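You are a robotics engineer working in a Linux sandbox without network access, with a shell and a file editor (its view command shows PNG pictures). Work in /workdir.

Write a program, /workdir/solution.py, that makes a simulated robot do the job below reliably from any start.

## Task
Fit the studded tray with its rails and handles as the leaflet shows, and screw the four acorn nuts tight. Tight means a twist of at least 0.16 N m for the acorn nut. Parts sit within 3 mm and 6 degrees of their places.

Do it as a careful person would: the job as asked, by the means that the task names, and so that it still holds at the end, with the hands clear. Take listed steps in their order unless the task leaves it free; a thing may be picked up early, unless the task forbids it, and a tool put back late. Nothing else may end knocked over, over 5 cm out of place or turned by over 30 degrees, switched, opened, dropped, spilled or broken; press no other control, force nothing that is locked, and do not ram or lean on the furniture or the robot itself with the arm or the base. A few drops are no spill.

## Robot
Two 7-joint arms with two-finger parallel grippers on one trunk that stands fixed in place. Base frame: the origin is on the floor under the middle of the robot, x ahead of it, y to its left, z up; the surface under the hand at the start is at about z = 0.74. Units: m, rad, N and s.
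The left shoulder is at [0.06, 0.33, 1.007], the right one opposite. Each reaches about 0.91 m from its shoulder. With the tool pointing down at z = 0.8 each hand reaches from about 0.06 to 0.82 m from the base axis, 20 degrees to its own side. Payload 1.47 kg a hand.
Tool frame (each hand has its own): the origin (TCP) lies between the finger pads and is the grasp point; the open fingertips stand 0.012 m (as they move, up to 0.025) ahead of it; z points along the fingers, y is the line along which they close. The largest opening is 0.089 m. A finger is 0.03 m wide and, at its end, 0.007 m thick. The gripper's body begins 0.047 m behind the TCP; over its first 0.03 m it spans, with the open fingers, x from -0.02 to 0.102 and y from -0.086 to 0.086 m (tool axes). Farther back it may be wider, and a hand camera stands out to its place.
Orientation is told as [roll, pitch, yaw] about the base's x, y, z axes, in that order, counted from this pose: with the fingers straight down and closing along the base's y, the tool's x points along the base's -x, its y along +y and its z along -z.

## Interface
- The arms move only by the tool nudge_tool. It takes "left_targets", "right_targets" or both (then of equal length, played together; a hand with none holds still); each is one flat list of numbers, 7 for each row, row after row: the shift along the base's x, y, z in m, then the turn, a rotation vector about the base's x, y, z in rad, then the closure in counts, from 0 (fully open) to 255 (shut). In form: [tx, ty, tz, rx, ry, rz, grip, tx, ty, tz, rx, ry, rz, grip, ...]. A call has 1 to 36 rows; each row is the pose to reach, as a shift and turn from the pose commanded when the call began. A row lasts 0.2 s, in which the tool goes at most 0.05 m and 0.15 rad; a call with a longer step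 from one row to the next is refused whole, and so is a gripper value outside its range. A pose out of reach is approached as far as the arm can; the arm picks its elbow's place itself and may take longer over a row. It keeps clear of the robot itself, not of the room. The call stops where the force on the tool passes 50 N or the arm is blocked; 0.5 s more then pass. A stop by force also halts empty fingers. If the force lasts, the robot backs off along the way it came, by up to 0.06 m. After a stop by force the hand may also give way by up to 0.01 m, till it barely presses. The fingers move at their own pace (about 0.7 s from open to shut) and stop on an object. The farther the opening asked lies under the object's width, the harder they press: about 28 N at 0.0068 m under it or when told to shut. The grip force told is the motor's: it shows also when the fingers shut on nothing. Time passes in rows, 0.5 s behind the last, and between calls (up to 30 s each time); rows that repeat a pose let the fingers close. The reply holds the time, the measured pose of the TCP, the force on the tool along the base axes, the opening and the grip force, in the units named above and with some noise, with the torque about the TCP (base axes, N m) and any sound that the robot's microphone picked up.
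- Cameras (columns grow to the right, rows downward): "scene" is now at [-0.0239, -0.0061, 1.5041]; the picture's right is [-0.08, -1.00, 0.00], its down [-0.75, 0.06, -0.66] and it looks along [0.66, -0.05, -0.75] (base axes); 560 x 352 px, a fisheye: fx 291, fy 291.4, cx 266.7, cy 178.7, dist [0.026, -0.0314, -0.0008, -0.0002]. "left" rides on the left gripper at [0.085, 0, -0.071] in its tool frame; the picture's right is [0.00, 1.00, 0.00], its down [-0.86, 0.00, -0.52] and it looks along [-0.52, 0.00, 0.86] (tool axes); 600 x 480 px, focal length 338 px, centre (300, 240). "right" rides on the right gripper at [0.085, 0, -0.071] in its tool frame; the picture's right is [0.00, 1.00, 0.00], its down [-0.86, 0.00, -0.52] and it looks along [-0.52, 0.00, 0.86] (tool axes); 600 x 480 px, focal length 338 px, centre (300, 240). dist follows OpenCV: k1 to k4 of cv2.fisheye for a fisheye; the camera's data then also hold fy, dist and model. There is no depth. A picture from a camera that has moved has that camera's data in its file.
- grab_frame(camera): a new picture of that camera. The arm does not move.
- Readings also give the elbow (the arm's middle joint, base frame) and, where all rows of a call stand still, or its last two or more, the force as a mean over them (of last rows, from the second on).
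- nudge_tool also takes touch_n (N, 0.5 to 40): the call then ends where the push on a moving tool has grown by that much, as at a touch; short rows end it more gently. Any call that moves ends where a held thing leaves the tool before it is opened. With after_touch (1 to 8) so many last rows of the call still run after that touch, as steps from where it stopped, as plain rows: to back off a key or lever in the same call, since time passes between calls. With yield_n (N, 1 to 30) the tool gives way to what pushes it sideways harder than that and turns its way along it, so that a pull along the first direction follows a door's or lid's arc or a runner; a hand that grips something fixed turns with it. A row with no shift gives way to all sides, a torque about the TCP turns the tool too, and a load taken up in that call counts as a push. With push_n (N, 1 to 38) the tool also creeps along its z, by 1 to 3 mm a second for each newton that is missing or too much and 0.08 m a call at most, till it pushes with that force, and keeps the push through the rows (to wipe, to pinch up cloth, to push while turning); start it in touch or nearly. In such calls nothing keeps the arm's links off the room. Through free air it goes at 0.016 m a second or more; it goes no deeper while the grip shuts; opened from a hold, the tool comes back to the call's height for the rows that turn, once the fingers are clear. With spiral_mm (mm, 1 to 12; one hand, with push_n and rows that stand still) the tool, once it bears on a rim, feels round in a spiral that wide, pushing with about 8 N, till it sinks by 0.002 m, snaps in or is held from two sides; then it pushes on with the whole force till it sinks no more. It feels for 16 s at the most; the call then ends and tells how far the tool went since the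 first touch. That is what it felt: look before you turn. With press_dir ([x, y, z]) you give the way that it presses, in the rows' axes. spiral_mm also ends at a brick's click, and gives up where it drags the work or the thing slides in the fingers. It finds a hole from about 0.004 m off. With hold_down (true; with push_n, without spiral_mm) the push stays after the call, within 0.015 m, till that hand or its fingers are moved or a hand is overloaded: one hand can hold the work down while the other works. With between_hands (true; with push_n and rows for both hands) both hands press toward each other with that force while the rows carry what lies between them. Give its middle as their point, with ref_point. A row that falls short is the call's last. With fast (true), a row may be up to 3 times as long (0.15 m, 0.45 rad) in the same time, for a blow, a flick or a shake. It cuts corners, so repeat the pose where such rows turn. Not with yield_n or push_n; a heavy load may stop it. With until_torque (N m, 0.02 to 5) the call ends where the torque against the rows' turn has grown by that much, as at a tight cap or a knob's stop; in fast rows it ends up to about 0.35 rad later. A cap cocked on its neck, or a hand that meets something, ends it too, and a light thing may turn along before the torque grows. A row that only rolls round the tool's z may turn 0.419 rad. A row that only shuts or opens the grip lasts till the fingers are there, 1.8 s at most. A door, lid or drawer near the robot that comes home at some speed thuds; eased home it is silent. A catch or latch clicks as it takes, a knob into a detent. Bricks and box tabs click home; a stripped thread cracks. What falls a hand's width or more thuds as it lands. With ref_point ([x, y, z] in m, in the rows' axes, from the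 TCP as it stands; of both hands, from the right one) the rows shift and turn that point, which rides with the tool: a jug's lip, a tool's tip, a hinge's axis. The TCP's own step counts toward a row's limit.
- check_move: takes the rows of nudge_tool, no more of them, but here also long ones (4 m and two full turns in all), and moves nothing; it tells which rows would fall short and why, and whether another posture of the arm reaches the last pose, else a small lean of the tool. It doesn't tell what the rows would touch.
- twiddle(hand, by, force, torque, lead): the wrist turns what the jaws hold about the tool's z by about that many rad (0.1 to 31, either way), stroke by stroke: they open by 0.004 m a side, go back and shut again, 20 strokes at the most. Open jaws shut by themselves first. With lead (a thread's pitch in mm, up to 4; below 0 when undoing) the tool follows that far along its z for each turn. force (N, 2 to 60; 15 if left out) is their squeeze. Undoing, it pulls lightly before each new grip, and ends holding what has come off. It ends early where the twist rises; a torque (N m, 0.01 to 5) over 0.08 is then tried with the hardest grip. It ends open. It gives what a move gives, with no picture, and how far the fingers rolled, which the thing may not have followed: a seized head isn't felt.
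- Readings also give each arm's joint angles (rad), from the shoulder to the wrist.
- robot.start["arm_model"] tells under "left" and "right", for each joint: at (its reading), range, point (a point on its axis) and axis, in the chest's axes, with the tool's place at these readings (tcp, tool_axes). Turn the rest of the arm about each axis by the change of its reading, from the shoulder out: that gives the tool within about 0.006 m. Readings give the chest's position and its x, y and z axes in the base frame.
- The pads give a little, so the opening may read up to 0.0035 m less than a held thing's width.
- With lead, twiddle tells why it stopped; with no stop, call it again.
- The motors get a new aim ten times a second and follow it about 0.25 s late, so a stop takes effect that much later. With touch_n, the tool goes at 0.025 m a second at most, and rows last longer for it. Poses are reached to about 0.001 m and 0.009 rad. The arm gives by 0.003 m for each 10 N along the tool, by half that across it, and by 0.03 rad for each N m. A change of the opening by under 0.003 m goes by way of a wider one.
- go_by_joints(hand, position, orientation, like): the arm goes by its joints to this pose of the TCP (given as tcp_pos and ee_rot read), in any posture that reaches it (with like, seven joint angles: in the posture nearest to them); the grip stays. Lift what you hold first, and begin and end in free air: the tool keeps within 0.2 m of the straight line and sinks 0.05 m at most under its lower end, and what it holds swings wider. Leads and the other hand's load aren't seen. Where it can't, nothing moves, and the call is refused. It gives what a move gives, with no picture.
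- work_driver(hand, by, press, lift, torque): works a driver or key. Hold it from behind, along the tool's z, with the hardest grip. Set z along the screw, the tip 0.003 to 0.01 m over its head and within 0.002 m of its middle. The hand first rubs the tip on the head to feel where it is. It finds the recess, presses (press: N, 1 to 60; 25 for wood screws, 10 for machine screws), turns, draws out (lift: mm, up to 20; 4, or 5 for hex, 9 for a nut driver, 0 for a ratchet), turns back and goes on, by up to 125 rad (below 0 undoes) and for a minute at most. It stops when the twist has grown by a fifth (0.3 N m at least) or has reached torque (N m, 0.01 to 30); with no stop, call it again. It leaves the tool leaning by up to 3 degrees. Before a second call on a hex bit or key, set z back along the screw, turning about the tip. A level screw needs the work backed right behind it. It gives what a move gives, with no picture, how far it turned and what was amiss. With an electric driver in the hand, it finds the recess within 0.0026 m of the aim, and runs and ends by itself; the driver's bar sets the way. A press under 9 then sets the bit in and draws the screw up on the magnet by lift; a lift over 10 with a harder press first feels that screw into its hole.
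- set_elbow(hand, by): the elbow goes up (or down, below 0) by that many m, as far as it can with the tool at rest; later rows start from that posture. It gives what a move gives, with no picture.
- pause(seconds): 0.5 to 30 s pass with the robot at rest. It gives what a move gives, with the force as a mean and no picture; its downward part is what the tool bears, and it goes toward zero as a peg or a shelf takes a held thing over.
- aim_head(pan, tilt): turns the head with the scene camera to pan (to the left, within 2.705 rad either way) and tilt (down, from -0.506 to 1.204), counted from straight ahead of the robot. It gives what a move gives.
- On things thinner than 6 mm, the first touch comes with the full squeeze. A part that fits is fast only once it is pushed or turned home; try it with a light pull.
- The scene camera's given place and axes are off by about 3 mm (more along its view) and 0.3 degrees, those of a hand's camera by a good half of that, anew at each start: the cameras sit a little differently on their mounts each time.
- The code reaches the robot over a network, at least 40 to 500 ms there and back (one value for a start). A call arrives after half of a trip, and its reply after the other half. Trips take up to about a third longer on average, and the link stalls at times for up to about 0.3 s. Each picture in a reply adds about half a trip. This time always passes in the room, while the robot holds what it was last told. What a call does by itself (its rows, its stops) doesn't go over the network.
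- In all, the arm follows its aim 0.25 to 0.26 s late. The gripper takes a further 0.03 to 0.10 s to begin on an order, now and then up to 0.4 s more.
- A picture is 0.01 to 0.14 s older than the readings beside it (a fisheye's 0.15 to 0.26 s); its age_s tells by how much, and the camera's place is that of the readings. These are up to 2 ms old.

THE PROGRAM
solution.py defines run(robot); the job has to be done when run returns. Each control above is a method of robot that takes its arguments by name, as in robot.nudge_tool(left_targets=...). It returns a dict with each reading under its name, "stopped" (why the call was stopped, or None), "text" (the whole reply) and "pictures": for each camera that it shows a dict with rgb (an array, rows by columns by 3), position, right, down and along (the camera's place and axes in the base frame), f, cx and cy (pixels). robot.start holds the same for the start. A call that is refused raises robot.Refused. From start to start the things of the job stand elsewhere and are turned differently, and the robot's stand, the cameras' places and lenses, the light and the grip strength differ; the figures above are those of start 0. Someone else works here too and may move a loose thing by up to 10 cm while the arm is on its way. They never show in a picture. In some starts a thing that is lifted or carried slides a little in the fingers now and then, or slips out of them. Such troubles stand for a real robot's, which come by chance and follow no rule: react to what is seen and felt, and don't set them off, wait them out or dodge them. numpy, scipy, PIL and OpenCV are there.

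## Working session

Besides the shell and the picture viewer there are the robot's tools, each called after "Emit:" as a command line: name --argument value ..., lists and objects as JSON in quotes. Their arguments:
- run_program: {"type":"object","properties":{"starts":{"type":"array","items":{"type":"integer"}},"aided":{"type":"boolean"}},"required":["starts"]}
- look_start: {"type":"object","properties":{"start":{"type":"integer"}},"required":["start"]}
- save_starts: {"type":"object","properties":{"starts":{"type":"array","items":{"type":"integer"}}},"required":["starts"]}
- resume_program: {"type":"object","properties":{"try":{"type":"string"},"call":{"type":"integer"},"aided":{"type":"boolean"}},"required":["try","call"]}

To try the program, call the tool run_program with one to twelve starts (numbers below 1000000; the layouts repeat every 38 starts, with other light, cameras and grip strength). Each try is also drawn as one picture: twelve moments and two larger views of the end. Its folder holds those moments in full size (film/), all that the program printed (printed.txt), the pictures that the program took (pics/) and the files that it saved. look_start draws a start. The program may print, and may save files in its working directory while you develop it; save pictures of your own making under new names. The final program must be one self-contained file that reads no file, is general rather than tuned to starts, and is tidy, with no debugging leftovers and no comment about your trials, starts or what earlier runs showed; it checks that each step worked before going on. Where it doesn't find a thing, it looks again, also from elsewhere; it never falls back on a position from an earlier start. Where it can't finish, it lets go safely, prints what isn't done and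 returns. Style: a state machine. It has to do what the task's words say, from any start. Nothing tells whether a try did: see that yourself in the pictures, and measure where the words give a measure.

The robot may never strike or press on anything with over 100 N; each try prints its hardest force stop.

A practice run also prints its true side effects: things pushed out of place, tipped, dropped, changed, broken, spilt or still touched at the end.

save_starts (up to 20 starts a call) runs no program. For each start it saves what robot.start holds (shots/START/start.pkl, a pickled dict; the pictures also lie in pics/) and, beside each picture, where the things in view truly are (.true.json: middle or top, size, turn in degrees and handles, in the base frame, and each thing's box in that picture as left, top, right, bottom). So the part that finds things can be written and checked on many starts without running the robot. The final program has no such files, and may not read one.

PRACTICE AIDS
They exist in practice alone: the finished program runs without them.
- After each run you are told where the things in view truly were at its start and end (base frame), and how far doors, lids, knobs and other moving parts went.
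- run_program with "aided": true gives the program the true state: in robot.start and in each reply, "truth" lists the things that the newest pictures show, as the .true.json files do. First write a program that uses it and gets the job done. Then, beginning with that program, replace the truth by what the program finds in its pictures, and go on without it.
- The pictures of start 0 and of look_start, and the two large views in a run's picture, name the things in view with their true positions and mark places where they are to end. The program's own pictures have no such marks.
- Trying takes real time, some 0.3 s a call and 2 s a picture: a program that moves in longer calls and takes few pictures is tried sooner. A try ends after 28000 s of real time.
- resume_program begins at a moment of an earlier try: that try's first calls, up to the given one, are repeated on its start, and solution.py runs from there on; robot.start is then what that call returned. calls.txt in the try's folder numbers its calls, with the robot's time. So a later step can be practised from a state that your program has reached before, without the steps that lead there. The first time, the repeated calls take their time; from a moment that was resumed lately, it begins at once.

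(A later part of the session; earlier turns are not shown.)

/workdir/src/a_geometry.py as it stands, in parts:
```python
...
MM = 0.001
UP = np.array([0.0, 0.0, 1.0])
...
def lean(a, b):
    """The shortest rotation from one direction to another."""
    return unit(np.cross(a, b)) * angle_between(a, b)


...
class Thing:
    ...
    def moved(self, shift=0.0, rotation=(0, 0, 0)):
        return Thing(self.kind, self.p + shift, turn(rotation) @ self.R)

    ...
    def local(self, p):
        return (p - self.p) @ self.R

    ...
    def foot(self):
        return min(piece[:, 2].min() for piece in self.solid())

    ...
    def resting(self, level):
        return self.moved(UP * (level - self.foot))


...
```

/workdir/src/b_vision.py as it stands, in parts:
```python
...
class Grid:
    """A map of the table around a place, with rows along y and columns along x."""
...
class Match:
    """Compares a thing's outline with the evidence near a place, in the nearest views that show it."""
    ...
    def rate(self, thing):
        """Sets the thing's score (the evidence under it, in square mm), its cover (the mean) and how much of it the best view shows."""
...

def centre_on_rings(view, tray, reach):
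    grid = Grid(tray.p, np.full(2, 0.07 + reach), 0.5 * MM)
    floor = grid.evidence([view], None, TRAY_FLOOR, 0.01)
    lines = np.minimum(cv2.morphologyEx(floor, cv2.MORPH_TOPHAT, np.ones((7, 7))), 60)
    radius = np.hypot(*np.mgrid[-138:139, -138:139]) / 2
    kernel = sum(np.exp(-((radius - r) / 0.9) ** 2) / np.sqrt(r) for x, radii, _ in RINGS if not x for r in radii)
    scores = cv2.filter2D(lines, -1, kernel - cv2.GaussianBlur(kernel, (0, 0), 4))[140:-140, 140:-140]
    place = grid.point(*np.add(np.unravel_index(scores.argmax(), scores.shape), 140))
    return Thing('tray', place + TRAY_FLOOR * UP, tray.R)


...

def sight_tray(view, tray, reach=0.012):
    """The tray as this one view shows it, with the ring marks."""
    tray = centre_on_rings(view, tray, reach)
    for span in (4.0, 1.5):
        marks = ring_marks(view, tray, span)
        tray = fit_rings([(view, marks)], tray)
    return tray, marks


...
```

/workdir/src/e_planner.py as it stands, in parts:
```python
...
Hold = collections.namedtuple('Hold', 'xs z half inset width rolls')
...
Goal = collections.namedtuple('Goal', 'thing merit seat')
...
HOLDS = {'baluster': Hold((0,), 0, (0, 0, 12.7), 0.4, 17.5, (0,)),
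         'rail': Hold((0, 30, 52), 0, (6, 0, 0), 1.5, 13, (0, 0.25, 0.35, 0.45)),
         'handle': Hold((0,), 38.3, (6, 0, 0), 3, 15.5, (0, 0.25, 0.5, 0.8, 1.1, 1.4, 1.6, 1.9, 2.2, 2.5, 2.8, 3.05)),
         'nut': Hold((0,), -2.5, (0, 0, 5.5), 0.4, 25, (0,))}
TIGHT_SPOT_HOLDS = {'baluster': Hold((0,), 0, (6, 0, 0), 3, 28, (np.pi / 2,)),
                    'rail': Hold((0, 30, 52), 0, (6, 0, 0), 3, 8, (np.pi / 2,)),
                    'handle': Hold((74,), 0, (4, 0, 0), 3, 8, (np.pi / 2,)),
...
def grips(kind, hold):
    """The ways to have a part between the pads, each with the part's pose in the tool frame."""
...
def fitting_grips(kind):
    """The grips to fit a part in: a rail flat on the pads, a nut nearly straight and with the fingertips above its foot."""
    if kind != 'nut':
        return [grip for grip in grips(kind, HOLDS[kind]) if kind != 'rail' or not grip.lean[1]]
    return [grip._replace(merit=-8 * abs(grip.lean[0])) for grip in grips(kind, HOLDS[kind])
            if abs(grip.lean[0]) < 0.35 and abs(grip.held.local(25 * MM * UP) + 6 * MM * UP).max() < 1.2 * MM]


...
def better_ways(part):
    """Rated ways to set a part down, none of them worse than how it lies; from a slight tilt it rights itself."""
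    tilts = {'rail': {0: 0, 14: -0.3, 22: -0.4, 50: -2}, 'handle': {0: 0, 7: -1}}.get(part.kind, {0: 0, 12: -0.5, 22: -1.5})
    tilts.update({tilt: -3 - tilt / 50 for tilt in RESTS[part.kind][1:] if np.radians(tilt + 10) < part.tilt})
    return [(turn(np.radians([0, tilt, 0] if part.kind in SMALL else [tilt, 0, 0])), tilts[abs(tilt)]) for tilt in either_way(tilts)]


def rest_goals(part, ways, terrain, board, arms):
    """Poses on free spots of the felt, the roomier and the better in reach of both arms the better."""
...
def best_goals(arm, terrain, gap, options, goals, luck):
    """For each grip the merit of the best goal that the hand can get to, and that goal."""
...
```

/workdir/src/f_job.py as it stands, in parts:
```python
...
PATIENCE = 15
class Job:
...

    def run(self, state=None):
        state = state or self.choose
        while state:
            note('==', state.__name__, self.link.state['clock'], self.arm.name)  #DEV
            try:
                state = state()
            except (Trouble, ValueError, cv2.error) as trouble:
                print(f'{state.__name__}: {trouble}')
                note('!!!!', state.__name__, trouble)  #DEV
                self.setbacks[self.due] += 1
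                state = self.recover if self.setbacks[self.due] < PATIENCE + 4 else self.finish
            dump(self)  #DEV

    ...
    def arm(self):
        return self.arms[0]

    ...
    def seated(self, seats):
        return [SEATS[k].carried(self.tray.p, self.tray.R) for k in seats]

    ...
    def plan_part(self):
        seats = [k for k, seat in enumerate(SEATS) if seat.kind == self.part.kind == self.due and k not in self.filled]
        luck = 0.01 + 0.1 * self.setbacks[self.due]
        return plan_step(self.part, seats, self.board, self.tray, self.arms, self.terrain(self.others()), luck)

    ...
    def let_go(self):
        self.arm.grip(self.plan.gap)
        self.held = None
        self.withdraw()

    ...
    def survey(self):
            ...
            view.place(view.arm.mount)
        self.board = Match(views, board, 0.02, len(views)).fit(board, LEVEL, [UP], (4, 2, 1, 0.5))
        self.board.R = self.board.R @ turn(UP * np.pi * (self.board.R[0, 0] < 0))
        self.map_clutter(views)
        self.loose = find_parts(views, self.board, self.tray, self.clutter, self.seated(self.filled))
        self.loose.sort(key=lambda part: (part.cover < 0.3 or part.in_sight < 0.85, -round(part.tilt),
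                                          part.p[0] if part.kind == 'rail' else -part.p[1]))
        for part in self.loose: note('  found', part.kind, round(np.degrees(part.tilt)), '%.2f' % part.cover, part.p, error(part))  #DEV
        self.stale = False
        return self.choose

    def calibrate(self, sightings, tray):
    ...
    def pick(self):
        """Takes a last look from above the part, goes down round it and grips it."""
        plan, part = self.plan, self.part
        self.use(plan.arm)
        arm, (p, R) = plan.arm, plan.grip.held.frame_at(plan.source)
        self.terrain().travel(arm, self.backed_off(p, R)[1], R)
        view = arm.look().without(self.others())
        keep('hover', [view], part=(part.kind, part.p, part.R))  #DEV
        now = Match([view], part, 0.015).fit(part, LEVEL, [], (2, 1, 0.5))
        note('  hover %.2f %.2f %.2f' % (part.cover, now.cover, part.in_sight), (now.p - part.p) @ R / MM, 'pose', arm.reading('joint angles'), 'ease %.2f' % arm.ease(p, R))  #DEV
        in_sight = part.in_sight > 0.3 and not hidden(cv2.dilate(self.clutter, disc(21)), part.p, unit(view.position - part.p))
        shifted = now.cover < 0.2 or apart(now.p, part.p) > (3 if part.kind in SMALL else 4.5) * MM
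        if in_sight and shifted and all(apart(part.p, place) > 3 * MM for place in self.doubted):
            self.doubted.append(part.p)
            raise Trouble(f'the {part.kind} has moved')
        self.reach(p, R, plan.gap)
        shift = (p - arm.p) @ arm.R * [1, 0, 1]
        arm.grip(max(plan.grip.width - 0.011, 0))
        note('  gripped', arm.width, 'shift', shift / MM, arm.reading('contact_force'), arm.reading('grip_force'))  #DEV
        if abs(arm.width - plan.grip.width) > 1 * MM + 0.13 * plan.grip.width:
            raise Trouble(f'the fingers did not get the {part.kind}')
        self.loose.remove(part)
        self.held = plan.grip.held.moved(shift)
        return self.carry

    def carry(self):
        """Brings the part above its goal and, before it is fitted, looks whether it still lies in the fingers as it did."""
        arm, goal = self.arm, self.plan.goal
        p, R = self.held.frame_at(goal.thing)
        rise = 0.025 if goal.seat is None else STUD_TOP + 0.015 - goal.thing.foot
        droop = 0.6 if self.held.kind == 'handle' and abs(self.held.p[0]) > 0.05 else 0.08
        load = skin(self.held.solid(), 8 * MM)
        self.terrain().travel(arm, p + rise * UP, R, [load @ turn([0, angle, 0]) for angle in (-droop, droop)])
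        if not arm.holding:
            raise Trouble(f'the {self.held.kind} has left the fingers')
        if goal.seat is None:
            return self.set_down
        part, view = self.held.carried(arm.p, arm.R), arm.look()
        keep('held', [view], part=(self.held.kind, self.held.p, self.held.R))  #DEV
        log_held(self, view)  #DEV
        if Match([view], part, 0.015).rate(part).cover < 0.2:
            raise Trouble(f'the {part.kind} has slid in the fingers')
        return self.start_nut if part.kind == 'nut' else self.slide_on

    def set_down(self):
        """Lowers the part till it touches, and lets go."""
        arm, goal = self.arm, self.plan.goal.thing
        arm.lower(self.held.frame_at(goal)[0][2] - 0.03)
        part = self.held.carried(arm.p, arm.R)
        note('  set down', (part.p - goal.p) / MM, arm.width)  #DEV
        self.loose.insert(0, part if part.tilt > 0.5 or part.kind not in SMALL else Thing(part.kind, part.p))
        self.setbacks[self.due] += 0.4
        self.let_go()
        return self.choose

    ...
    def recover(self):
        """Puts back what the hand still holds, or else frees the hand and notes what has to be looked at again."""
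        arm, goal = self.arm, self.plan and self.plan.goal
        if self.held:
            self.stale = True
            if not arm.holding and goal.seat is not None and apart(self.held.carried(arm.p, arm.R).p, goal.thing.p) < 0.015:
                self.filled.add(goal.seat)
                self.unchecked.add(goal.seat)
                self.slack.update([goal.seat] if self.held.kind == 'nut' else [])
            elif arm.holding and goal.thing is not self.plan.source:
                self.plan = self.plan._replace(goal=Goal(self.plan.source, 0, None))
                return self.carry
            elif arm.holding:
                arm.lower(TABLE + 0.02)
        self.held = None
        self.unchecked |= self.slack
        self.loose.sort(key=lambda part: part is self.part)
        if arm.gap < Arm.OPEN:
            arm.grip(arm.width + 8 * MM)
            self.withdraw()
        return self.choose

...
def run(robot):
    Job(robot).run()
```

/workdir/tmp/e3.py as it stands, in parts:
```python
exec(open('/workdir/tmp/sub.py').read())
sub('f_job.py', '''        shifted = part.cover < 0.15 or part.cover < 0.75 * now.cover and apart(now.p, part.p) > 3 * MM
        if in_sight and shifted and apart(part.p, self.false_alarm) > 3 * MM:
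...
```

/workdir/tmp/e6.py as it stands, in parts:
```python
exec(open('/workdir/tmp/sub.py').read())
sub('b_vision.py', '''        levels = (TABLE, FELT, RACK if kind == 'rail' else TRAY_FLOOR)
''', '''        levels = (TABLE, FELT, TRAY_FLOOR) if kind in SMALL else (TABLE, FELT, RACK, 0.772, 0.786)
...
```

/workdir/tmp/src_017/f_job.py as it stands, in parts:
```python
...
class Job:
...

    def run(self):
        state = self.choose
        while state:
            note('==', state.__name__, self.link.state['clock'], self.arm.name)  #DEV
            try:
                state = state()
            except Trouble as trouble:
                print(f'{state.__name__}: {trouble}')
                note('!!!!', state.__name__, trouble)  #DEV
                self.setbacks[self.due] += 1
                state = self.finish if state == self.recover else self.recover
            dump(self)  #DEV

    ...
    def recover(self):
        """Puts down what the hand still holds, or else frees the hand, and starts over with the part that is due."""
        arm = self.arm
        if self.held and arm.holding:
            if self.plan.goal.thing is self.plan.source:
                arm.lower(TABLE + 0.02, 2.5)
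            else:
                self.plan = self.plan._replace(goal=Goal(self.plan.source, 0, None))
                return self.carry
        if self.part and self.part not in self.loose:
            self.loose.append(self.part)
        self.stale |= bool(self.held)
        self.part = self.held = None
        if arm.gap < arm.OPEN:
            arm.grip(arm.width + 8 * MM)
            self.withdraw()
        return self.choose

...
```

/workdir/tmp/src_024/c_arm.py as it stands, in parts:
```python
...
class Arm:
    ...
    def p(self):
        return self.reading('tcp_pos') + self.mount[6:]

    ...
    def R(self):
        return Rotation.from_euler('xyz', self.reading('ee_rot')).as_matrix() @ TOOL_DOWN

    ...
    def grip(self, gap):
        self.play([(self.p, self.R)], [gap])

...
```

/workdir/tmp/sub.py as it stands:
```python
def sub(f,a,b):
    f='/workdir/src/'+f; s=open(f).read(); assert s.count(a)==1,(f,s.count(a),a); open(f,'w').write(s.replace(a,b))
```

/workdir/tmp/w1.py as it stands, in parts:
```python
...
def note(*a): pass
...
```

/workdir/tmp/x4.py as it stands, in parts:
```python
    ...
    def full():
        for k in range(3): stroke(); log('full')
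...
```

```bash
cd /workdir; export OMP_NUM_THREADS=1; python - <<'E'
exec(open('/workdir/tmp/sub.py').read())
sub('e_planner.py',"'rail': Hold((0, 30, 52), 0, (6, 0, 0), 1.5,","'rail': Hold((0, 30, 52, 70, 88), 0, (6, 0, 0), 1.5,")
sub('e_planner.py',"'rail': Hold((0, 30, 52), 0, (6, 0, 0), 3,","'rail': Hold((0, 30, 52, 88), 0, (6, 0, 0), 3,")
sub('e_planner.py','''    """The grips to fit a part in: a rail flat on the pads, a nut nearly straight and with the fingertips above its foot."""
    if kind != 'nut':
        return [grip for grip in grips(kind, HOLDS[kind]) if kind != 'rail' or not grip.lean[1]]
    return [grip._replace(merit=-8 * abs(grip.lean[0])) for grip in grips(kind, HOLDS[kind])
            if abs(grip.lean[0]) < 0.35 and abs(grip.held.local(25 * MM * UP) + 6 * MM * UP).max() < 1.2 * MM]
''','''    """The grips to fit a part in: a rail flat and near its middle, a nut nearly straight with the fingertips above its foot."""
    options = grips(kind, HOLDS[kind])
    if kind == 'rail':
        return [grip for grip in options if not grip.lean[1] and abs(grip.held.p[0]) < 0.061]
    if kind == 'nut':
        return [grip._replace(merit=-8 * abs(grip.lean[0])) for grip in options
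                if abs(grip.lean[0]) < 0.35 and abs(grip.held.local(25 * MM * UP) + 6 * MM * UP).max() < 1.2 * MM]
    return options
''')
sub('b_vision.py','''def centre_on_rings(view, tray, reach):
    grid = Grid(tray.p, np.full(2, 0.07 + reach), 0.5 * MM)''','''def centre_on_rings(view, tray):
    grid = Grid(tray.p, (0.1, 0.1), 0.5 * MM)''')
sub('b_vision.py','def sight_tray(view, tray, reach=0.012):','def sight_tray(view, tray):')
sub('b_vision.py','centre_on_rings(view, tray, reach)\n    for','centre_on_rings(view, tray)\n    for')
sub('f_job.py','''        if abs(arm.width - plan.grip.width) > 1 * MM + 0.13 * plan.grip.width:
            raise''','''        if abs(arm.width - plan.grip.width) > 1 * MM + 0.13 * plan.grip.width:
            if part.kind == 'rail' and 7 * MM < arm.width < 15 * MM:
                return self.regrip
            raise''')
sub('f_job.py','''    def carry(self):
''','''    def regrip(self):
        """Takes a rail anew whose width in the fingers has shown that it lies turned about its length."""
        self.let_go()
        rail = self.part
        turned = rail.moved(0, rail.R[:, 0] * np.pi / 2).resting(rail.foot)
        rail.p, rail.R = turned.p, turned.R
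        self.setbacks[self.due] += 1
        self.plan = self.plan_part()
        return self.pick if self.plan and self.setbacks[self.due] < PATIENCE else self.choose

    def carry(self):
''')
sub('f_job.py','''    def set_down(self):
''','''    def put_aside(self):
        """Sends a part that did not get to its goal to a free spot or, failing that, back to where it lay."""
        plan, terrain = self.plan, self.terrain()
        goals = [Goal(plan.source, -10, None)]
        if plan.goal.seat is not None:
            goals += rest_goals(plan.goal.thing, better_ways(plan.goal.thing), terrain, self.board, self.arms)
        self.plan = plan._replace(goal=best_goals(self.arm, terrain, plan.gap, [plan.grip], goals, 0.01)[1][0])
        return self.carry

    def set_down(self):
''')
sub('f_job.py','''                self.plan = self.plan._replace(goal=Goal(self.plan.source, 0, None))
                return self.carry
''','''                return self.put_aside
''')
sub('f_job.py','"""Puts back what the hand still holds,','"""Puts down what the hand still holds,')
sub('f_job.py','''        self.stale = False
        return self.choose
''','''        self.unchecked |= {seat for seat in self.filled for part in self.seated([seat])
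                           if Match(views, part, 0.015).rate(part).cover < 0}
        note('  seated', *['%.2f' % Match(views, part, 0.015).rate(part).cover for part in self.seated(sorted(self.filled))])  #DEV
        self.stale = False
        return self.choose
''')
sub('f_job.py','''    def run(self, state=None):
        state = state or self.choose
''','''    def run(self):
        state = self.choose
''')
E
python tmp/s6.py 024_start58:036:rail 024_start28:022:rail 2>&1 | cut -c1-220; grep -n "sight_tray\|centre_on" src/*.py | cut -c1-120
```

```text
024_start58:036:rail [0.742  0.0993 0.7612] tilt 4 8s None
024_start58:036:rail [0.5346 0.1077 0.7647] tilt 10 1s ('left', '1.62', 'gap 21.0', array([-0.2,  0. ]), array([29.402 ,  0.    , 14.0399]), 4, array([0.5649, 0.0237, 0.795 ]), 0)
024_start28:022:rail [ 0.6766 -0.0184  0.764 ] tilt 0 1s ('left', '2.11', 'gap 21.0', array([0.4, 0. ]), array([ 0.,  0., 20.]), 5, array([ 0.5566, -0.0184,  0.795 ]), 0)
024_start28:022:rail [ 0.5909 -0.0178  0.756 ] tilt 0 5s None
src/b_vision.py:311:def centre_on_rings(view, tray):
src/b_vision.py:375:def sight_tray(view, tray):
src/b_vision.py:377:    tray = centre_on_rings(view, tray)
src/f_job.py:162:            sightings = [(view, *sight_tray(view.without(self.seated(self.filled)), self.tray)) for vie
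src/f_job.py:218:                    sightings.append((view, sight_tray(view, tray)[1]))
```

```bash
cd /workdir; pgrep -af 'xargs|w1.py' | head; wc -l tmp/all1.txt tmp/jobs.txt; wc -l src/*.py; free -m
```

```text
22177 xargs -a tmp/jobs.txt -P2 -n1 python tmp/w1.py
  31 tmp/all1.txt
  41 tmp/jobs.txt
  72 total
  207 src/a_geometry.py
  456 src/b_vision.py
  159 src/c_arm.py
   27 src/collect.py
  160 src/core.py
  104 src/d_terrain.py
   48 src/dev.py
  172 src/e_planner.py
  502 src/f_job.py
   14 src/test1.py
 1849 total
               total        used        free      shared  buff/cache   available
Mem:            3987         856        2785          13         632        3131
Swap:              0           0           0
```

```bash
cd /workdir; cat src/f_job.py
```

```text
# ---------------------------------------------------------------- the job

SURVEY = [(0.3, (0, 0.4)), (0.25, (0.4, 0)), (0.2, (0, 0)), (0.25, (-0.45, 0)), (0.25, (0, -0.45)), (0, (0, 0.2))]
HEAD_POSES = [(0.0, 0.95), (0.3, 0.8), (-0.3, 1.1)]
SPIRAL = [0.67 * MM * k ** 0.5 * heading(3 * k ** 0.5) for k in range(1, 43)]
BACK_OFF, THREAD, NUT_GAP = 25 * MM, 6.5 * MM, 31 * MM
TIGHT = 0.16
PATIENCE = 15


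class Job:
    """A state machine: each state is a method that does one step, checks it and returns the next state."""

    def __init__(self, robot):
        self.link = Link(robot)
        self.arms = [Arm(self.link, 'left'), Arm(self.link, 'right')]
        self.board = self.tray = self.fixtures = self.part = self.plan = self.held = None
        self.tumblers, self.clutter = [], np.full(SPACE.size[::-1], TABLE, np.float32)
        self.loose, self.doubted, self.filled, self.unchecked, self.slack = [], [], set(), set(), set()
        self.surveys, self.setbacks, self.calibrated, self.stale = 0, collections.Counter(), False, True

    def run(self):
        state = self.choose
        while state:
            note('==', state.__name__, self.link.state['clock'], self.arm.name)  #DEV
            try:
                state = state()
            except (Trouble, ValueError, cv2.error) as trouble:
                print(f'{state.__name__}: {trouble}')
                note('!!!!', state.__name__, trouble)  #DEV
                self.setbacks[self.due] += 1
                state = self.recover if self.setbacks[self.due] < PATIENCE + 4 else self.finish
            dump(self)  #DEV

    # ------------------------------------------------------------ what is known

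    @property
    def arm(self):
        return self.arms[0]

    @property
    def unfinished(self):
        return [seat.kind for k, seat in enumerate(SEATS) if k not in self.filled or k in self.slack]

    @property
    def due(self):
        """The kind of part that the leaflet asks for next."""
        return next(iter(self.unfinished), None)

    def seated(self, seats):
        return [SEATS[k].carried(self.tray.p, self.tray.R) for k in seats]

    def others(self):
        """All parts but the one that is being dealt with."""
        return [part for part in self.loose if part is not self.part] + self.seated(self.filled)

    def terrain(self, parts=None):
        parts = self.loose + self.seated(self.filled) if parts is None else parts
        return Terrain(self.clutter, [thing for thing in (self.board, self.tray) if thing] + parts)

    def plan_part(self):
        seats = [k for k, seat in enumerate(SEATS) if seat.kind == self.part.kind == self.due and k not in self.filled]
        luck = 0.01 + 0.1 * self.setbacks[self.due]
        return plan_step(self.part, seats, self.board, self.tray, self.arms, self.terrain(self.others()), luck)

    # ------------------------------------------------------------ moves that several states share

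    def park(self, arm):
        self.terrain().travel(arm, *arm.parking)

    def use(self, arm):
        if arm is not self.arm:
            self.park(self.arm)
            self.arms.reverse()

    def backed_off(self, p, R):
        """For a hand's pose: the place a little back along the fingers, and the one over that, above all things."""
        back = p - BACK_OFF * R[:, 2]
        return back, back + max(0.005 - self.terrain().headroom(back, R, Arm.OPEN), 0.01) * UP

    def withdraw(self):
        self.arm.go(*[(place, self.arm.R) for place in self.backed_off(self.arm.p, self.arm.R)])

    def reach(self, p, R, gap):
        """Brings the open fingers from above to a pose, feeling their way."""
        self.arm.grip(gap)
        for place, within in (self.backed_off(p, R)[0], 1.2 * MM), (p, 0.7 * MM):
            if self.arm.creep(place, R, 3) and np.linalg.norm(self.arm.p - place) > 3 * MM:
                raise Trouble('something is in the way of the fingers')
            self.arm.settle(place, R, within)

    def let_go(self):
        self.arm.grip(self.plan.gap)
        self.held = None
        self.withdraw()

    def work_down(self, way, enough, lowest):
        """Presses the part down till the hand rests low enough or gets to its lowest; while it hangs, it follows the way."""
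        arm, sank = self.arm, np.inf
        while arm.p[2] > lowest and (sank > MM or arm.p[2] > enough):
            if sank > MM:
                poses = [(arm.p, arm.R)] * min(int((arm.p[2] - lowest) / (3 * MM)) + 2, 14)
            elif way:
                poses, way = way[:6], way[6:]
            else:
                raise Trouble(f'the {self.held.kind} does not go onto its stud')
            sank = arm.press(poses)
            note('  press', len(way), 'sank %.1f over %.1f' % (sank / MM, (arm.p[2] - lowest) / MM), np.round((arm.p - self.held.frame_at(self.plan.goal.thing)[0])[:2] / MM, 1), arm.reading('contact_force'))  #DEV
            if not arm.holding:
                raise Trouble(f'the {self.held.kind} has left the fingers')

    def arc(self, start, end, rows):
        """Hand poses that swing round the nut from a pose to an angle, counted from the middle of the stroke."""
        (p, R), held = start, self.plan.grip.held
        angle = end - rotvec(R @ held.frame_at(self.plan.goal.thing)[1].T)[2]
        turns = [turn(angle * (k + 1) / rows * UP) for k in range(rows)]
        return [(p + (R - T @ R) @ held.p, T @ R) for T in turns]

    def twist(self, poses, gaps=None, **options):
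        """Turns the nut through the poses; returns the twist on it at the end."""
        stopped = self.arm.play(poses, gaps, **options)
        if not self.arm.holding or stopped and 'torque' not in stopped:
            raise Trouble(f'the stroke went wrong: {stopped or "the nut is gone"}')
        return self.arm.reading('wrist_torque')[2]

    def stroke(self, rows, end=-SWING, **options):
        """Opens, swings back as far as the handle's leg allows, grips the nut anew and turns it; returns the twist."""
        arm, grip = self.arm, self.plan.grip
        arm.play([(arm.p, arm.R)] + self.arc((arm.p, arm.R), SWING, 3), [NUT_GAP] * 4, fast=True)
        start = grip.held.frame_at(self.plan.goal.thing.moved(0, SWING * UP))
        lead, poses = arm.route(start), [start] + self.arc(start, end, rows)
        return self.twist(lead + poses, [NUT_GAP] * len(lead) + [grip.width - 0.011] * len(poses), **options)

    def see(self, terrain, target, distance, dislike):
        """A list with a view of the target, empty if the hand has no place to see it from."""
        self.arm.gap = Arm.OPEN
        pose = terrain.viewpoint(self.arm, target, distance, dislike)
        if pose is None:
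            return []
        terrain.travel(self.arm, *pose)
        return [self.arm.look()]

    def see_around(self, targets, distance, slant):
        """Views of the targets, each from another side."""
        views, sides, terrain = [], [], self.terrain()

        def dislike(back, _):
            nearest = np.min([angle_between(back, side) for side in sides + [-UP]], axis=0)
            return 50 * abs(angle_between(back, UP) - slant) + 80 * np.maximum(1.4 * slant - nearest, 0)

        for target in targets:
            views += self.see(terrain, target, distance, dislike)
            sides += [unit(view.position - target) for view in views[-1:]]
        return views

    def track_tray(self, views):
        """Checks the tray's pose in the views, and takes it anew from more views if it has shifted."""
        for more in (0, 3):
            views = views + self.see_around([self.tray.p + 0.04 * (-1) ** k * self.tray.R[:, 0] for k in range(more)], 0.23, 0.3)
            sightings = [(view, *sight_tray(view.without(self.seated(self.filled)), self.tray)) for view in views]
            sightings = [sighting for sighting in sightings if sighting[1].score >= 15]
            if sightings:
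                tray = fit_rings([(view, marks) for view, _, marks in sightings], sightings[0][1])
                shift = np.linalg.norm(self.tray.local(STUDS @ tray.R.T + tray.p) - STUDS, axis=1).max()
                note('  tray', more, len(sightings), tray.score, tray.cover, 'shift %.2f' % (shift / MM), error(tray))  #DEV
                if tray.score >= 30 and tray.cover >= 6 and (more or shift < 0.6 * MM):
                    self.tray = tray if more else self.tray
                    return
        self.stale = True
        raise Trouble('the tray is not where it was')

    # ------------------------------------------------------------ states

    def choose(self):
        """Takes up the next part that is due or, if none can be got at, one that lies in its way."""
        if self.setbacks[self.due] > PATIENCE:
            return self.finish
        if self.stale or self.unchecked or self.slack:
            return self.survey if self.stale else self.confirm if self.unchecked else self.return_to_nut
        if not self.due:
            return self.finish
        if not self.filled and self.surveys < 4 and footing(self.tray, self.board).min() < 2 * MM:
            return self.secure_tray
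        wanted = [part for part in self.loose if part.kind == self.due]
        near = [part for part in self.loose if part not in wanted and any(apart(part.p, one.p) < 0.1 for one in wanted)]
        for self.part in wanted + near:
            plan = self.plan_part()
            if plan:
                self.use(plan.arm)
                return self.inspect
        self.stale = True
        raise Trouble(f'no hand can get at a {self.due}' if wanted else f'no loose {self.due} is in sight')

    def survey(self):
        """Finds the board, the tray, the things around them and the loose parts; each survey looks from other places."""
        self.surveys += 1
        for arm in self.arms:
            self.park(arm)
        pan, tilt = HEAD_POSES[(self.surveys - 1) % len(HEAD_POSES)]
        self.link.call('aim_head', pan=pan, tilt=tilt)
        scene = View(self.link.call('grab_frame', camera='scene')['pictures']['scene'])
        board = find_slab([scene], Grid((0.6, 0), (0.45, 0.7), 5 * MM), 'board', FELT)
        note('  board', board.cover, board.p)  #DEV
        if board.cover < 0.15:
            raise Trouble('the board is not in sight')
        views, sightings, terrain = [], [], self.terrain()
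        for arm in list(self.arms):
            self.use(arm)
            for y, (ahead, aside) in SURVEY:
                wish = turn(UP * (self.surveys - 1)) @ unit([ahead, aside * arm.side, 1])
                views += self.see(terrain, board.p + [0, y * arm.side, 0], 0.38, lambda back, _: 100 * angle_between(back, wish))
            tray = find_slab(views, Grid(board.p, (0.24, 0.4), 4 * MM), 'tray', TRAY_FLOOR)
            for k, wish in enumerate(() if self.calibrated else np.linspace(-2, 2, 6) * arm.side):
                for view in self.see(terrain, tray.p + 0.05 * (-1) ** k * tray.R[:, 0], 0.23, lambda back, twist:
                                     30 * abs(twist - wish) + 30 * abs(angle_between(back, UP) - 0.44 * (k % 3 == 1))):
                    sightings.append((view, sight_tray(view, tray)[1]))
        keep('survey', views)  #DEV
        if self.calibrated:
            self.tray = min(twins(tray), key=lambda twin: np.linalg.norm(twin.R - self.tray.R))
            self.track_tray([])
        else:
            self.calibrate(sightings, tray)
        for view in views:
            view.place(view.arm.mount)
        self.board = Match(views, board, 0.02, len(views)).fit(board, LEVEL, [UP], (4, 2, 1, 0.5))
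        self.board.R = self.board.R @ turn(UP * np.pi * (self.board.R[0, 0] < 0))
        self.map_clutter(views)
        self.loose = find_parts(views, self.board, self.tray, self.clutter, self.seated(self.filled))
        self.loose.sort(key=lambda part: (part.cover < 0.3 or part.in_sight < 0.85, -round(part.tilt),
                                          part.p[0] if part.kind == 'rail' else -part.p[1]))
        for part in self.loose: note('  found', part.kind, round(np.degrees(part.tilt)), '%.2f' % part.cover, part.p, error(part))  #DEV
        self.unchecked |= {seat for seat in self.filled for part in self.seated([seat])
                           if Match(views, part, 0.015).rate(part).cover < 0}
        note('  seated', *['%.2f' % Match(views, part, 0.015).rate(part).cover for part in self.seated(sorted(self.filled))])  #DEV
        self.stale = False
        return self.choose

    def calibrate(self, sightings, tray):
        """Finds how the cameras sit on the hands, from close views of the tray."""
        tray = fit_rings(sightings, tray, self.arms)
        note('  calibrated', tray.score, sum(len(marks) for _, marks in sightings), error(tray), *[arm.mount * 1000 for arm in self.arms])  #DEV
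        if tray.score < max(200, 0.8 * sum(len(marks) for _, marks in sightings)):
            for arm in self.arms:
                arm.mount = np.zeros(9)
            raise Trouble('the cameras do not agree on the tray')
        self.tray, self.calibrated = tray, True

    def map_clutter(self, views):
        """Maps what stands around the board: the large things once, before a part can have rolled against them."""
        seen = find_tumblers(views, self.board)
        self.tumblers = seen + [old for old in self.tumblers if all(apart(old.p, new.p) > 0.03 for new in seen)]
        if self.fixtures is None:
            self.fixtures = find_fixtures([view.without(seen) for view in views], self.board)
        self.clutter = fill(self.fixtures.copy(), [SPACE.cells(tumbler.outline()[0]) for tumbler in self.tumblers], 0.8)

    def secure_tray(self):
        """Takes a corner of the tray that overhangs the board by its stud, lifts it a little and slides it onto the board."""
        self.stale = True
        stud, shift = safer_footing(self.tray, self.board, Terrain(self.clutter, [self.board] + self.loose))
        grasp = Thing('baluster', stud + 0.025 * UP)
        plan = plan_move(grasp, fitting_grips('baluster'), sources(grasp), self.arms, self.terrain(), 0.01)
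        if not plan:
            raise Trouble('no hand can get at the stud')
        self.use(plan.arm)
        arm, (p, R) = plan.arm, plan.grip.held.frame_at(plan.source)
        self.terrain().travel(arm, self.backed_off(p + 0.02 * UP, R)[1], R)
        self.reach(p, R, plan.gap)
        arm.grip(0)
        note('  secure', footing(self.tray, self.board) / MM, shift / MM, plan.grip.lean, arm.width, arm.reading('contact_force'))  #DEV
        if not 3 * MM < arm.width < 8 * MM:
            raise Trouble('the fingers did not get the stud')
        arm.follow(arm.route((p + 3 * MM * UP, R), (p + 3 * MM * UP + shift, R), (p + shift, R), step=3 * MM))
        note('  secured', arm.width, arm.reading('contact_force'), arm.reading('wrist_torque'))  #DEV
        arm.grip(plan.gap)
        self.withdraw()
        return self.choose

    def inspect(self):
        """Looks at the part from close by, to tell what it is and just how it lies."""
        guess = self.part
        reach = {'rail': 0.07, 'handle': 0.03}.get(guess.kind, 0)
        views = self.see_around([guess.p + k * reach * guess.R[:, 0] for k in (1, 0, -1)], 0.2, 0.7 if guess.kind in SMALL else 0.45)
        views = [view.without(self.others()) for view in views]
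        part = (identify if guess.kind in SMALL else refine)(views, guess, self.board, self.tray, (1.5, 0.7, 0.3))
        note('  seen', part.kind, round(np.degrees(part.tilt)), '%.2f' % part.cover, part.p, error(part), 'moved %.1f' % (apart(part.p, guess.p) / MM), len(views))  #DEV
        keep('inspect', views, part=(part.kind, part.p, part.R))  #DEV
        self.loose.remove(guess)
        if len(views) < 2 or part.cover < 0.35 or not plausible(part, views):
            self.stale = sum(other.kind == guess.kind for other in self.loose) < self.unfinished.count(guess.kind)
            raise Trouble(f'the {guess.kind} is not where it was')
        self.part = part
        self.loose.insert(0, part)
        self.plan = self.plan_part() if part.kind == guess.kind and apart(part.p, guess.p) < 0.015 else None
        if not self.plan:
            self.setbacks[self.due] += 0.5
            return self.choose
        note('  plan', self.plan.arm.name, '%.2f' % self.plan.merit, 'gap', self.plan.gap, 'lean', np.array(self.plan.grip.lean), 'held', self.plan.grip.held.p / MM, 'seat', self.plan.goal.seat, self.plan.goal.thing.p, round(np.degrees(self.plan.goal.thing.tilt)))  #DEV
        return self.pick

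    def pick(self):
        """Takes a last look from above the part, goes down round it and grips it."""
        plan, part = self.plan, self.part
        self.use(plan.arm)
        arm, (p, R) = plan.arm, plan.grip.held.frame_at(plan.source)
        self.terrain().travel(arm, self.backed_off(p, R)[1], R)
        view = arm.look().without(self.others())
        keep('hover', [view], part=(part.kind, part.p, part.R))  #DEV
        now = Match([view], part, 0.015).fit(part, LEVEL, [], (2, 1, 0.5))
        note('  hover %.2f %.2f %.2f' % (part.cover, now.cover, part.in_sight), (now.p - part.p) @ R / MM, 'pose', arm.reading('joint angles'), 'ease %.2f' % arm.ease(p, R))  #DEV
        in_sight = part.in_sight > 0.3 and not hidden(cv2.dilate(self.clutter, disc(21)), part.p, unit(view.position - part.p))
        shifted = now.cover < 0.2 or apart(now.p, part.p) > (3 if part.kind in SMALL else 4.5) * MM
        if in_sight and shifted and all(apart(part.p, place) > 3 * MM for place in self.doubted):
            self.doubted.append(part.p)
            raise Trouble(f'the {part.kind} has moved')
        self.reach(p, R, plan.gap)
        shift = (p - arm.p) @ arm.R * [1, 0, 1]
        arm.grip(max(plan.grip.width - 0.011, 0))
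        note('  gripped', arm.width, 'shift', shift / MM, arm.reading('contact_force'), arm.reading('grip_force'))  #DEV
        if abs(arm.width - plan.grip.width) > 1 * MM + 0.13 * plan.grip.width:
            if part.kind == 'rail' and 7 * MM < arm.width < 15 * MM:
                return self.regrip
            raise Trouble(f'the fingers did not get the {part.kind}')
        self.loose.remove(part)
        self.held = plan.grip.held.moved(shift)
        return self.carry

    def regrip(self):
        """Takes a rail anew whose width in the fingers has shown that it lies turned about its length."""
        self.let_go()
        rail = self.part
        turned = rail.moved(0, rail.R[:, 0] * np.pi / 2).resting(rail.foot)
        rail.p, rail.R = turned.p, turned.R
        self.setbacks[self.due] += 1
        self.plan = self.plan_part()
        return self.pick if self.plan and self.setbacks[self.due] < PATIENCE else self.choose

    def carry(self):
        """Brings the part above its goal and, before it is fitted, looks whether it still lies in the fingers as it did."""
        arm, goal = self.arm, self.plan.goal
        p, R = self.held.frame_at(goal.thing)
        rise = 0.025 if goal.seat is None else STUD_TOP + 0.015 - goal.thing.foot
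        droop = 0.6 if self.held.kind == 'handle' and abs(self.held.p[0]) > 0.05 else 0.08
        load = skin(self.held.solid(), 8 * MM)
        self.terrain().travel(arm, p + rise * UP, R, [load @ turn([0, angle, 0]) for angle in (-droop, droop)])
        if not arm.holding:
            raise Trouble(f'the {self.held.kind} has left the fingers')
        if goal.seat is None:
            return self.set_down
        part, view = self.held.carried(arm.p, arm.R), arm.look()
        keep('held', [view], part=(self.held.kind, self.held.p, self.held.R))  #DEV
        log_held(self, view)  #DEV
        if Match([view], part, 0.015).rate(part).cover < 0.2:
            raise Trouble(f'the {part.kind} has slid in the fingers')
        return self.start_nut if part.kind == 'nut' else self.slide_on

    def put_aside(self):
        """Sends a part that did not get to its goal to a free spot or, failing that, back to where it lay."""
        plan, terrain = self.plan, self.terrain()
        goals = [Goal(plan.source, -10, None)]
        if plan.goal.seat is not None:
            goals += rest_goals(plan.goal.thing, better_ways(plan.goal.thing), terrain, self.board, self.arms)
        self.plan = plan._replace(goal=best_goals(self.arm, terrain, plan.gap, [plan.grip], goals, 0.01)[1][0])
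        return self.carry

    def set_down(self):
        """Lowers the part till it touches, and lets go."""
        arm, goal = self.arm, self.plan.goal.thing
        arm.lower(self.held.frame_at(goal)[0][2] - 0.03)
        part = self.held.carried(arm.p, arm.R)
        note('  set down', (part.p - goal.p) / MM, arm.width)  #DEV
        self.loose.insert(0, part if part.tilt > 0.5 or part.kind not in SMALL else Thing(part.kind, part.p))
        self.setbacks[self.due] += 0.4
        self.let_go()
        return self.choose

    def slide_on(self):
        """Slides a baluster, rail or handle down its studs and lets it go there."""
        arm, goal, kind = self.arm, self.plan.goal, self.held.kind
        p, R = self.held.frame_at(goal.thing)
        top = p[2] + STUD_TOP - goal.thing.foot
        arm.settle(np.append(p[:2], top + 0.005), R)
        way = [(p + step, turn(0.012 * np.sin(k) * (kind != 'baluster') * UP) @ R) for k, step in enumerate(SPIRAL)]
        if kind == 'baluster':
            self.work_down(way, top - 0.02, p[2])
        else:
            self.work_down(way, p[2] + 3 * MM, p[2] - 5 * MM)
            if arm.p[2] < p[2] - 4 * MM:
                raise Trouble(f'the {kind} finds nothing to rest on')
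        self.filled.add(goal.seat)
        self.unchecked.add(goal.seat)
        self.let_go()
        return self.choose

    def start_nut(self):
        """Lands the nut a little aside on its stud's tip, and slides it over till it drops onto the thread."""
        arm, goal = self.arm, self.plan.goal
        p, R = self.held.frame_at(goal.thing.moved(0, SWING * UP))
        top = p[2] + STUD_TOP - goal.thing.foot
        arm.settle(np.append(p[:2], top + 0.004) + 5 * MM * R[:, 1], R)
        self.work_down([], np.inf, top - 0.008)
        if arm.p[2] < top - 0.007:
            raise Trouble('the nut does not meet its stud')
        way = [p + k * MM * R[:, 1] for k in (4, 3, 2, 1, 0, 0)] + [p + step for step in SPIRAL]
        self.work_down([(place, R) for place in way], arm.p[2] - 1.3 * MM, top - 0.012)
        self.filled.add(goal.seat)
        self.slack.add(goal.seat)
        place, self.held = np.append(self.held.carried(arm.p, arm.R).p[:2], goal.thing.p[2]), None
        self.plan = self.plan._replace(goal=goal._replace(thing=Thing('nut', place, goal.thing.R)))
        self.twist(self.arc((arm.p, arm.R), -SWING, 9), until_torque=2.5 * TIGHT)
        return self.screw

    def return_to_nut(self):
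        """Puts the open fingers round a nut that is on its stud but not tight."""
        seat = min(self.slack)
        nut, = self.seated([seat])
        self.plan = plan_move(nut, fitting_grips('nut'), seat_goals(self.tray, [seat]), self.arms, self.terrain(), 0.3)
        if not self.plan:
            raise Trouble('no hand can get at the nut on its stud')
        self.use(self.plan.arm)
        p, R = self.plan.grip.held.frame_at(self.plan.goal.thing)
        self.terrain().travel(self.arm, self.backed_off(p, R)[1], R)
        self.reach(p, R, self.plan.gap)
        return self.screw

    def screw(self):
        """Runs the nut down its stud till it begins to resist."""
        for _ in range(45):
            if self.stroke(9, until_torque=2.5 * TIGHT) > TIGHT / 2:
                note('  snug after', _ + 1, self.arm.reading('wrist_torque')[2])  #DEV
                return self.tighten
        raise Trouble('the nut does not run down its stud')

    def tighten(self):
        """Draws the nut up with brisk strokes, in which the pads bite best, and reads in slow ones what twist it withstands."""
        arm, twists = self.arm, []
        for margin in (np.inf, 1.45, 1.3, 1.1, 1.1, 1.1, 1.1):
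            for _ in range(6):
                self.stroke(3, fast=True)
            latest = [self.stroke(1, 0.8 * SWING)]
            latest += [self.twist(arm.route(pose)) for pose in self.arc((arm.p, arm.R), -0.75 * SWING, 9)]
            twists += latest
            log_nut(self, latest)  #DEV
            if max(latest) < 0.7 * TIGHT:
                self.setbacks['nut'] += 0.25
                return self.screw if self.setbacks['nut'] < PATIENCE else self.recover
            if sum(twist > margin * TIGHT for twist in twists) >= 3:
                self.slack.remove(self.plan.goal.seat)
                self.unchecked.add(self.plan.goal.seat)
                self.let_go()
                return self.choose
        raise Trouble('the nut does not get tight')

    def confirm(self):
        """Looks whether a part sits on its seat and the tray is still in place."""
        seat = min(self.unchecked)
        views = self.see_around([(self.seated([seat])[0].p + self.tray.p) / 2] * 2, 0.23, 0.45)
        self.track_tray(views)
        part = self.seated([seat])[0].moved(THREAD / 2 * UP * (seat in self.slack))
        Match(views, part, 0.015).rate(part)
        log_confirm(self, views, seat, part)  #DEV
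        self.unchecked.remove(seat)
        if part.cover < 0.25:
            self.filled.remove(seat)
            self.slack.discard(seat)
            self.stale = True
            raise Trouble(f'the {part.kind} is not on its seat')
        return self.choose

    def recover(self):
        """Puts down what the hand still holds, or else frees the hand and notes what has to be looked at again."""
        arm, goal = self.arm, self.plan and self.plan.goal
        if self.held:
            self.stale = True
            if not arm.holding and goal.seat is not None and apart(self.held.carried(arm.p, arm.R).p, goal.thing.p) < 0.015:
                self.filled.add(goal.seat)
                self.unchecked.add(goal.seat)
                self.slack.update([goal.seat] if self.held.kind == 'nut' else [])
            elif arm.holding and goal.thing is not self.plan.source:
                return self.put_aside
            elif arm.holding:
                arm.lower(TABLE + 0.02)
        self.held = None
        self.unchecked |= self.slack
        self.loose.sort(key=lambda part: part is self.part)
        if arm.gap < Arm.OPEN:
            arm.grip(arm.width + 8 * MM)
            self.withdraw()
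        return self.choose

    def finish(self):
        """Takes the hands away and tells what is left to do."""
        for arm in self.arms:
            with contextlib.suppress(Trouble):
                self.park(arm)
        left = collections.Counter(self.unfinished)
        print('Not done: ' + ', '.join(f'{count} x {kind}' for kind, count in left.items()) if left else 'The tray is done.')


def run(robot):
    Job(robot).run()
```

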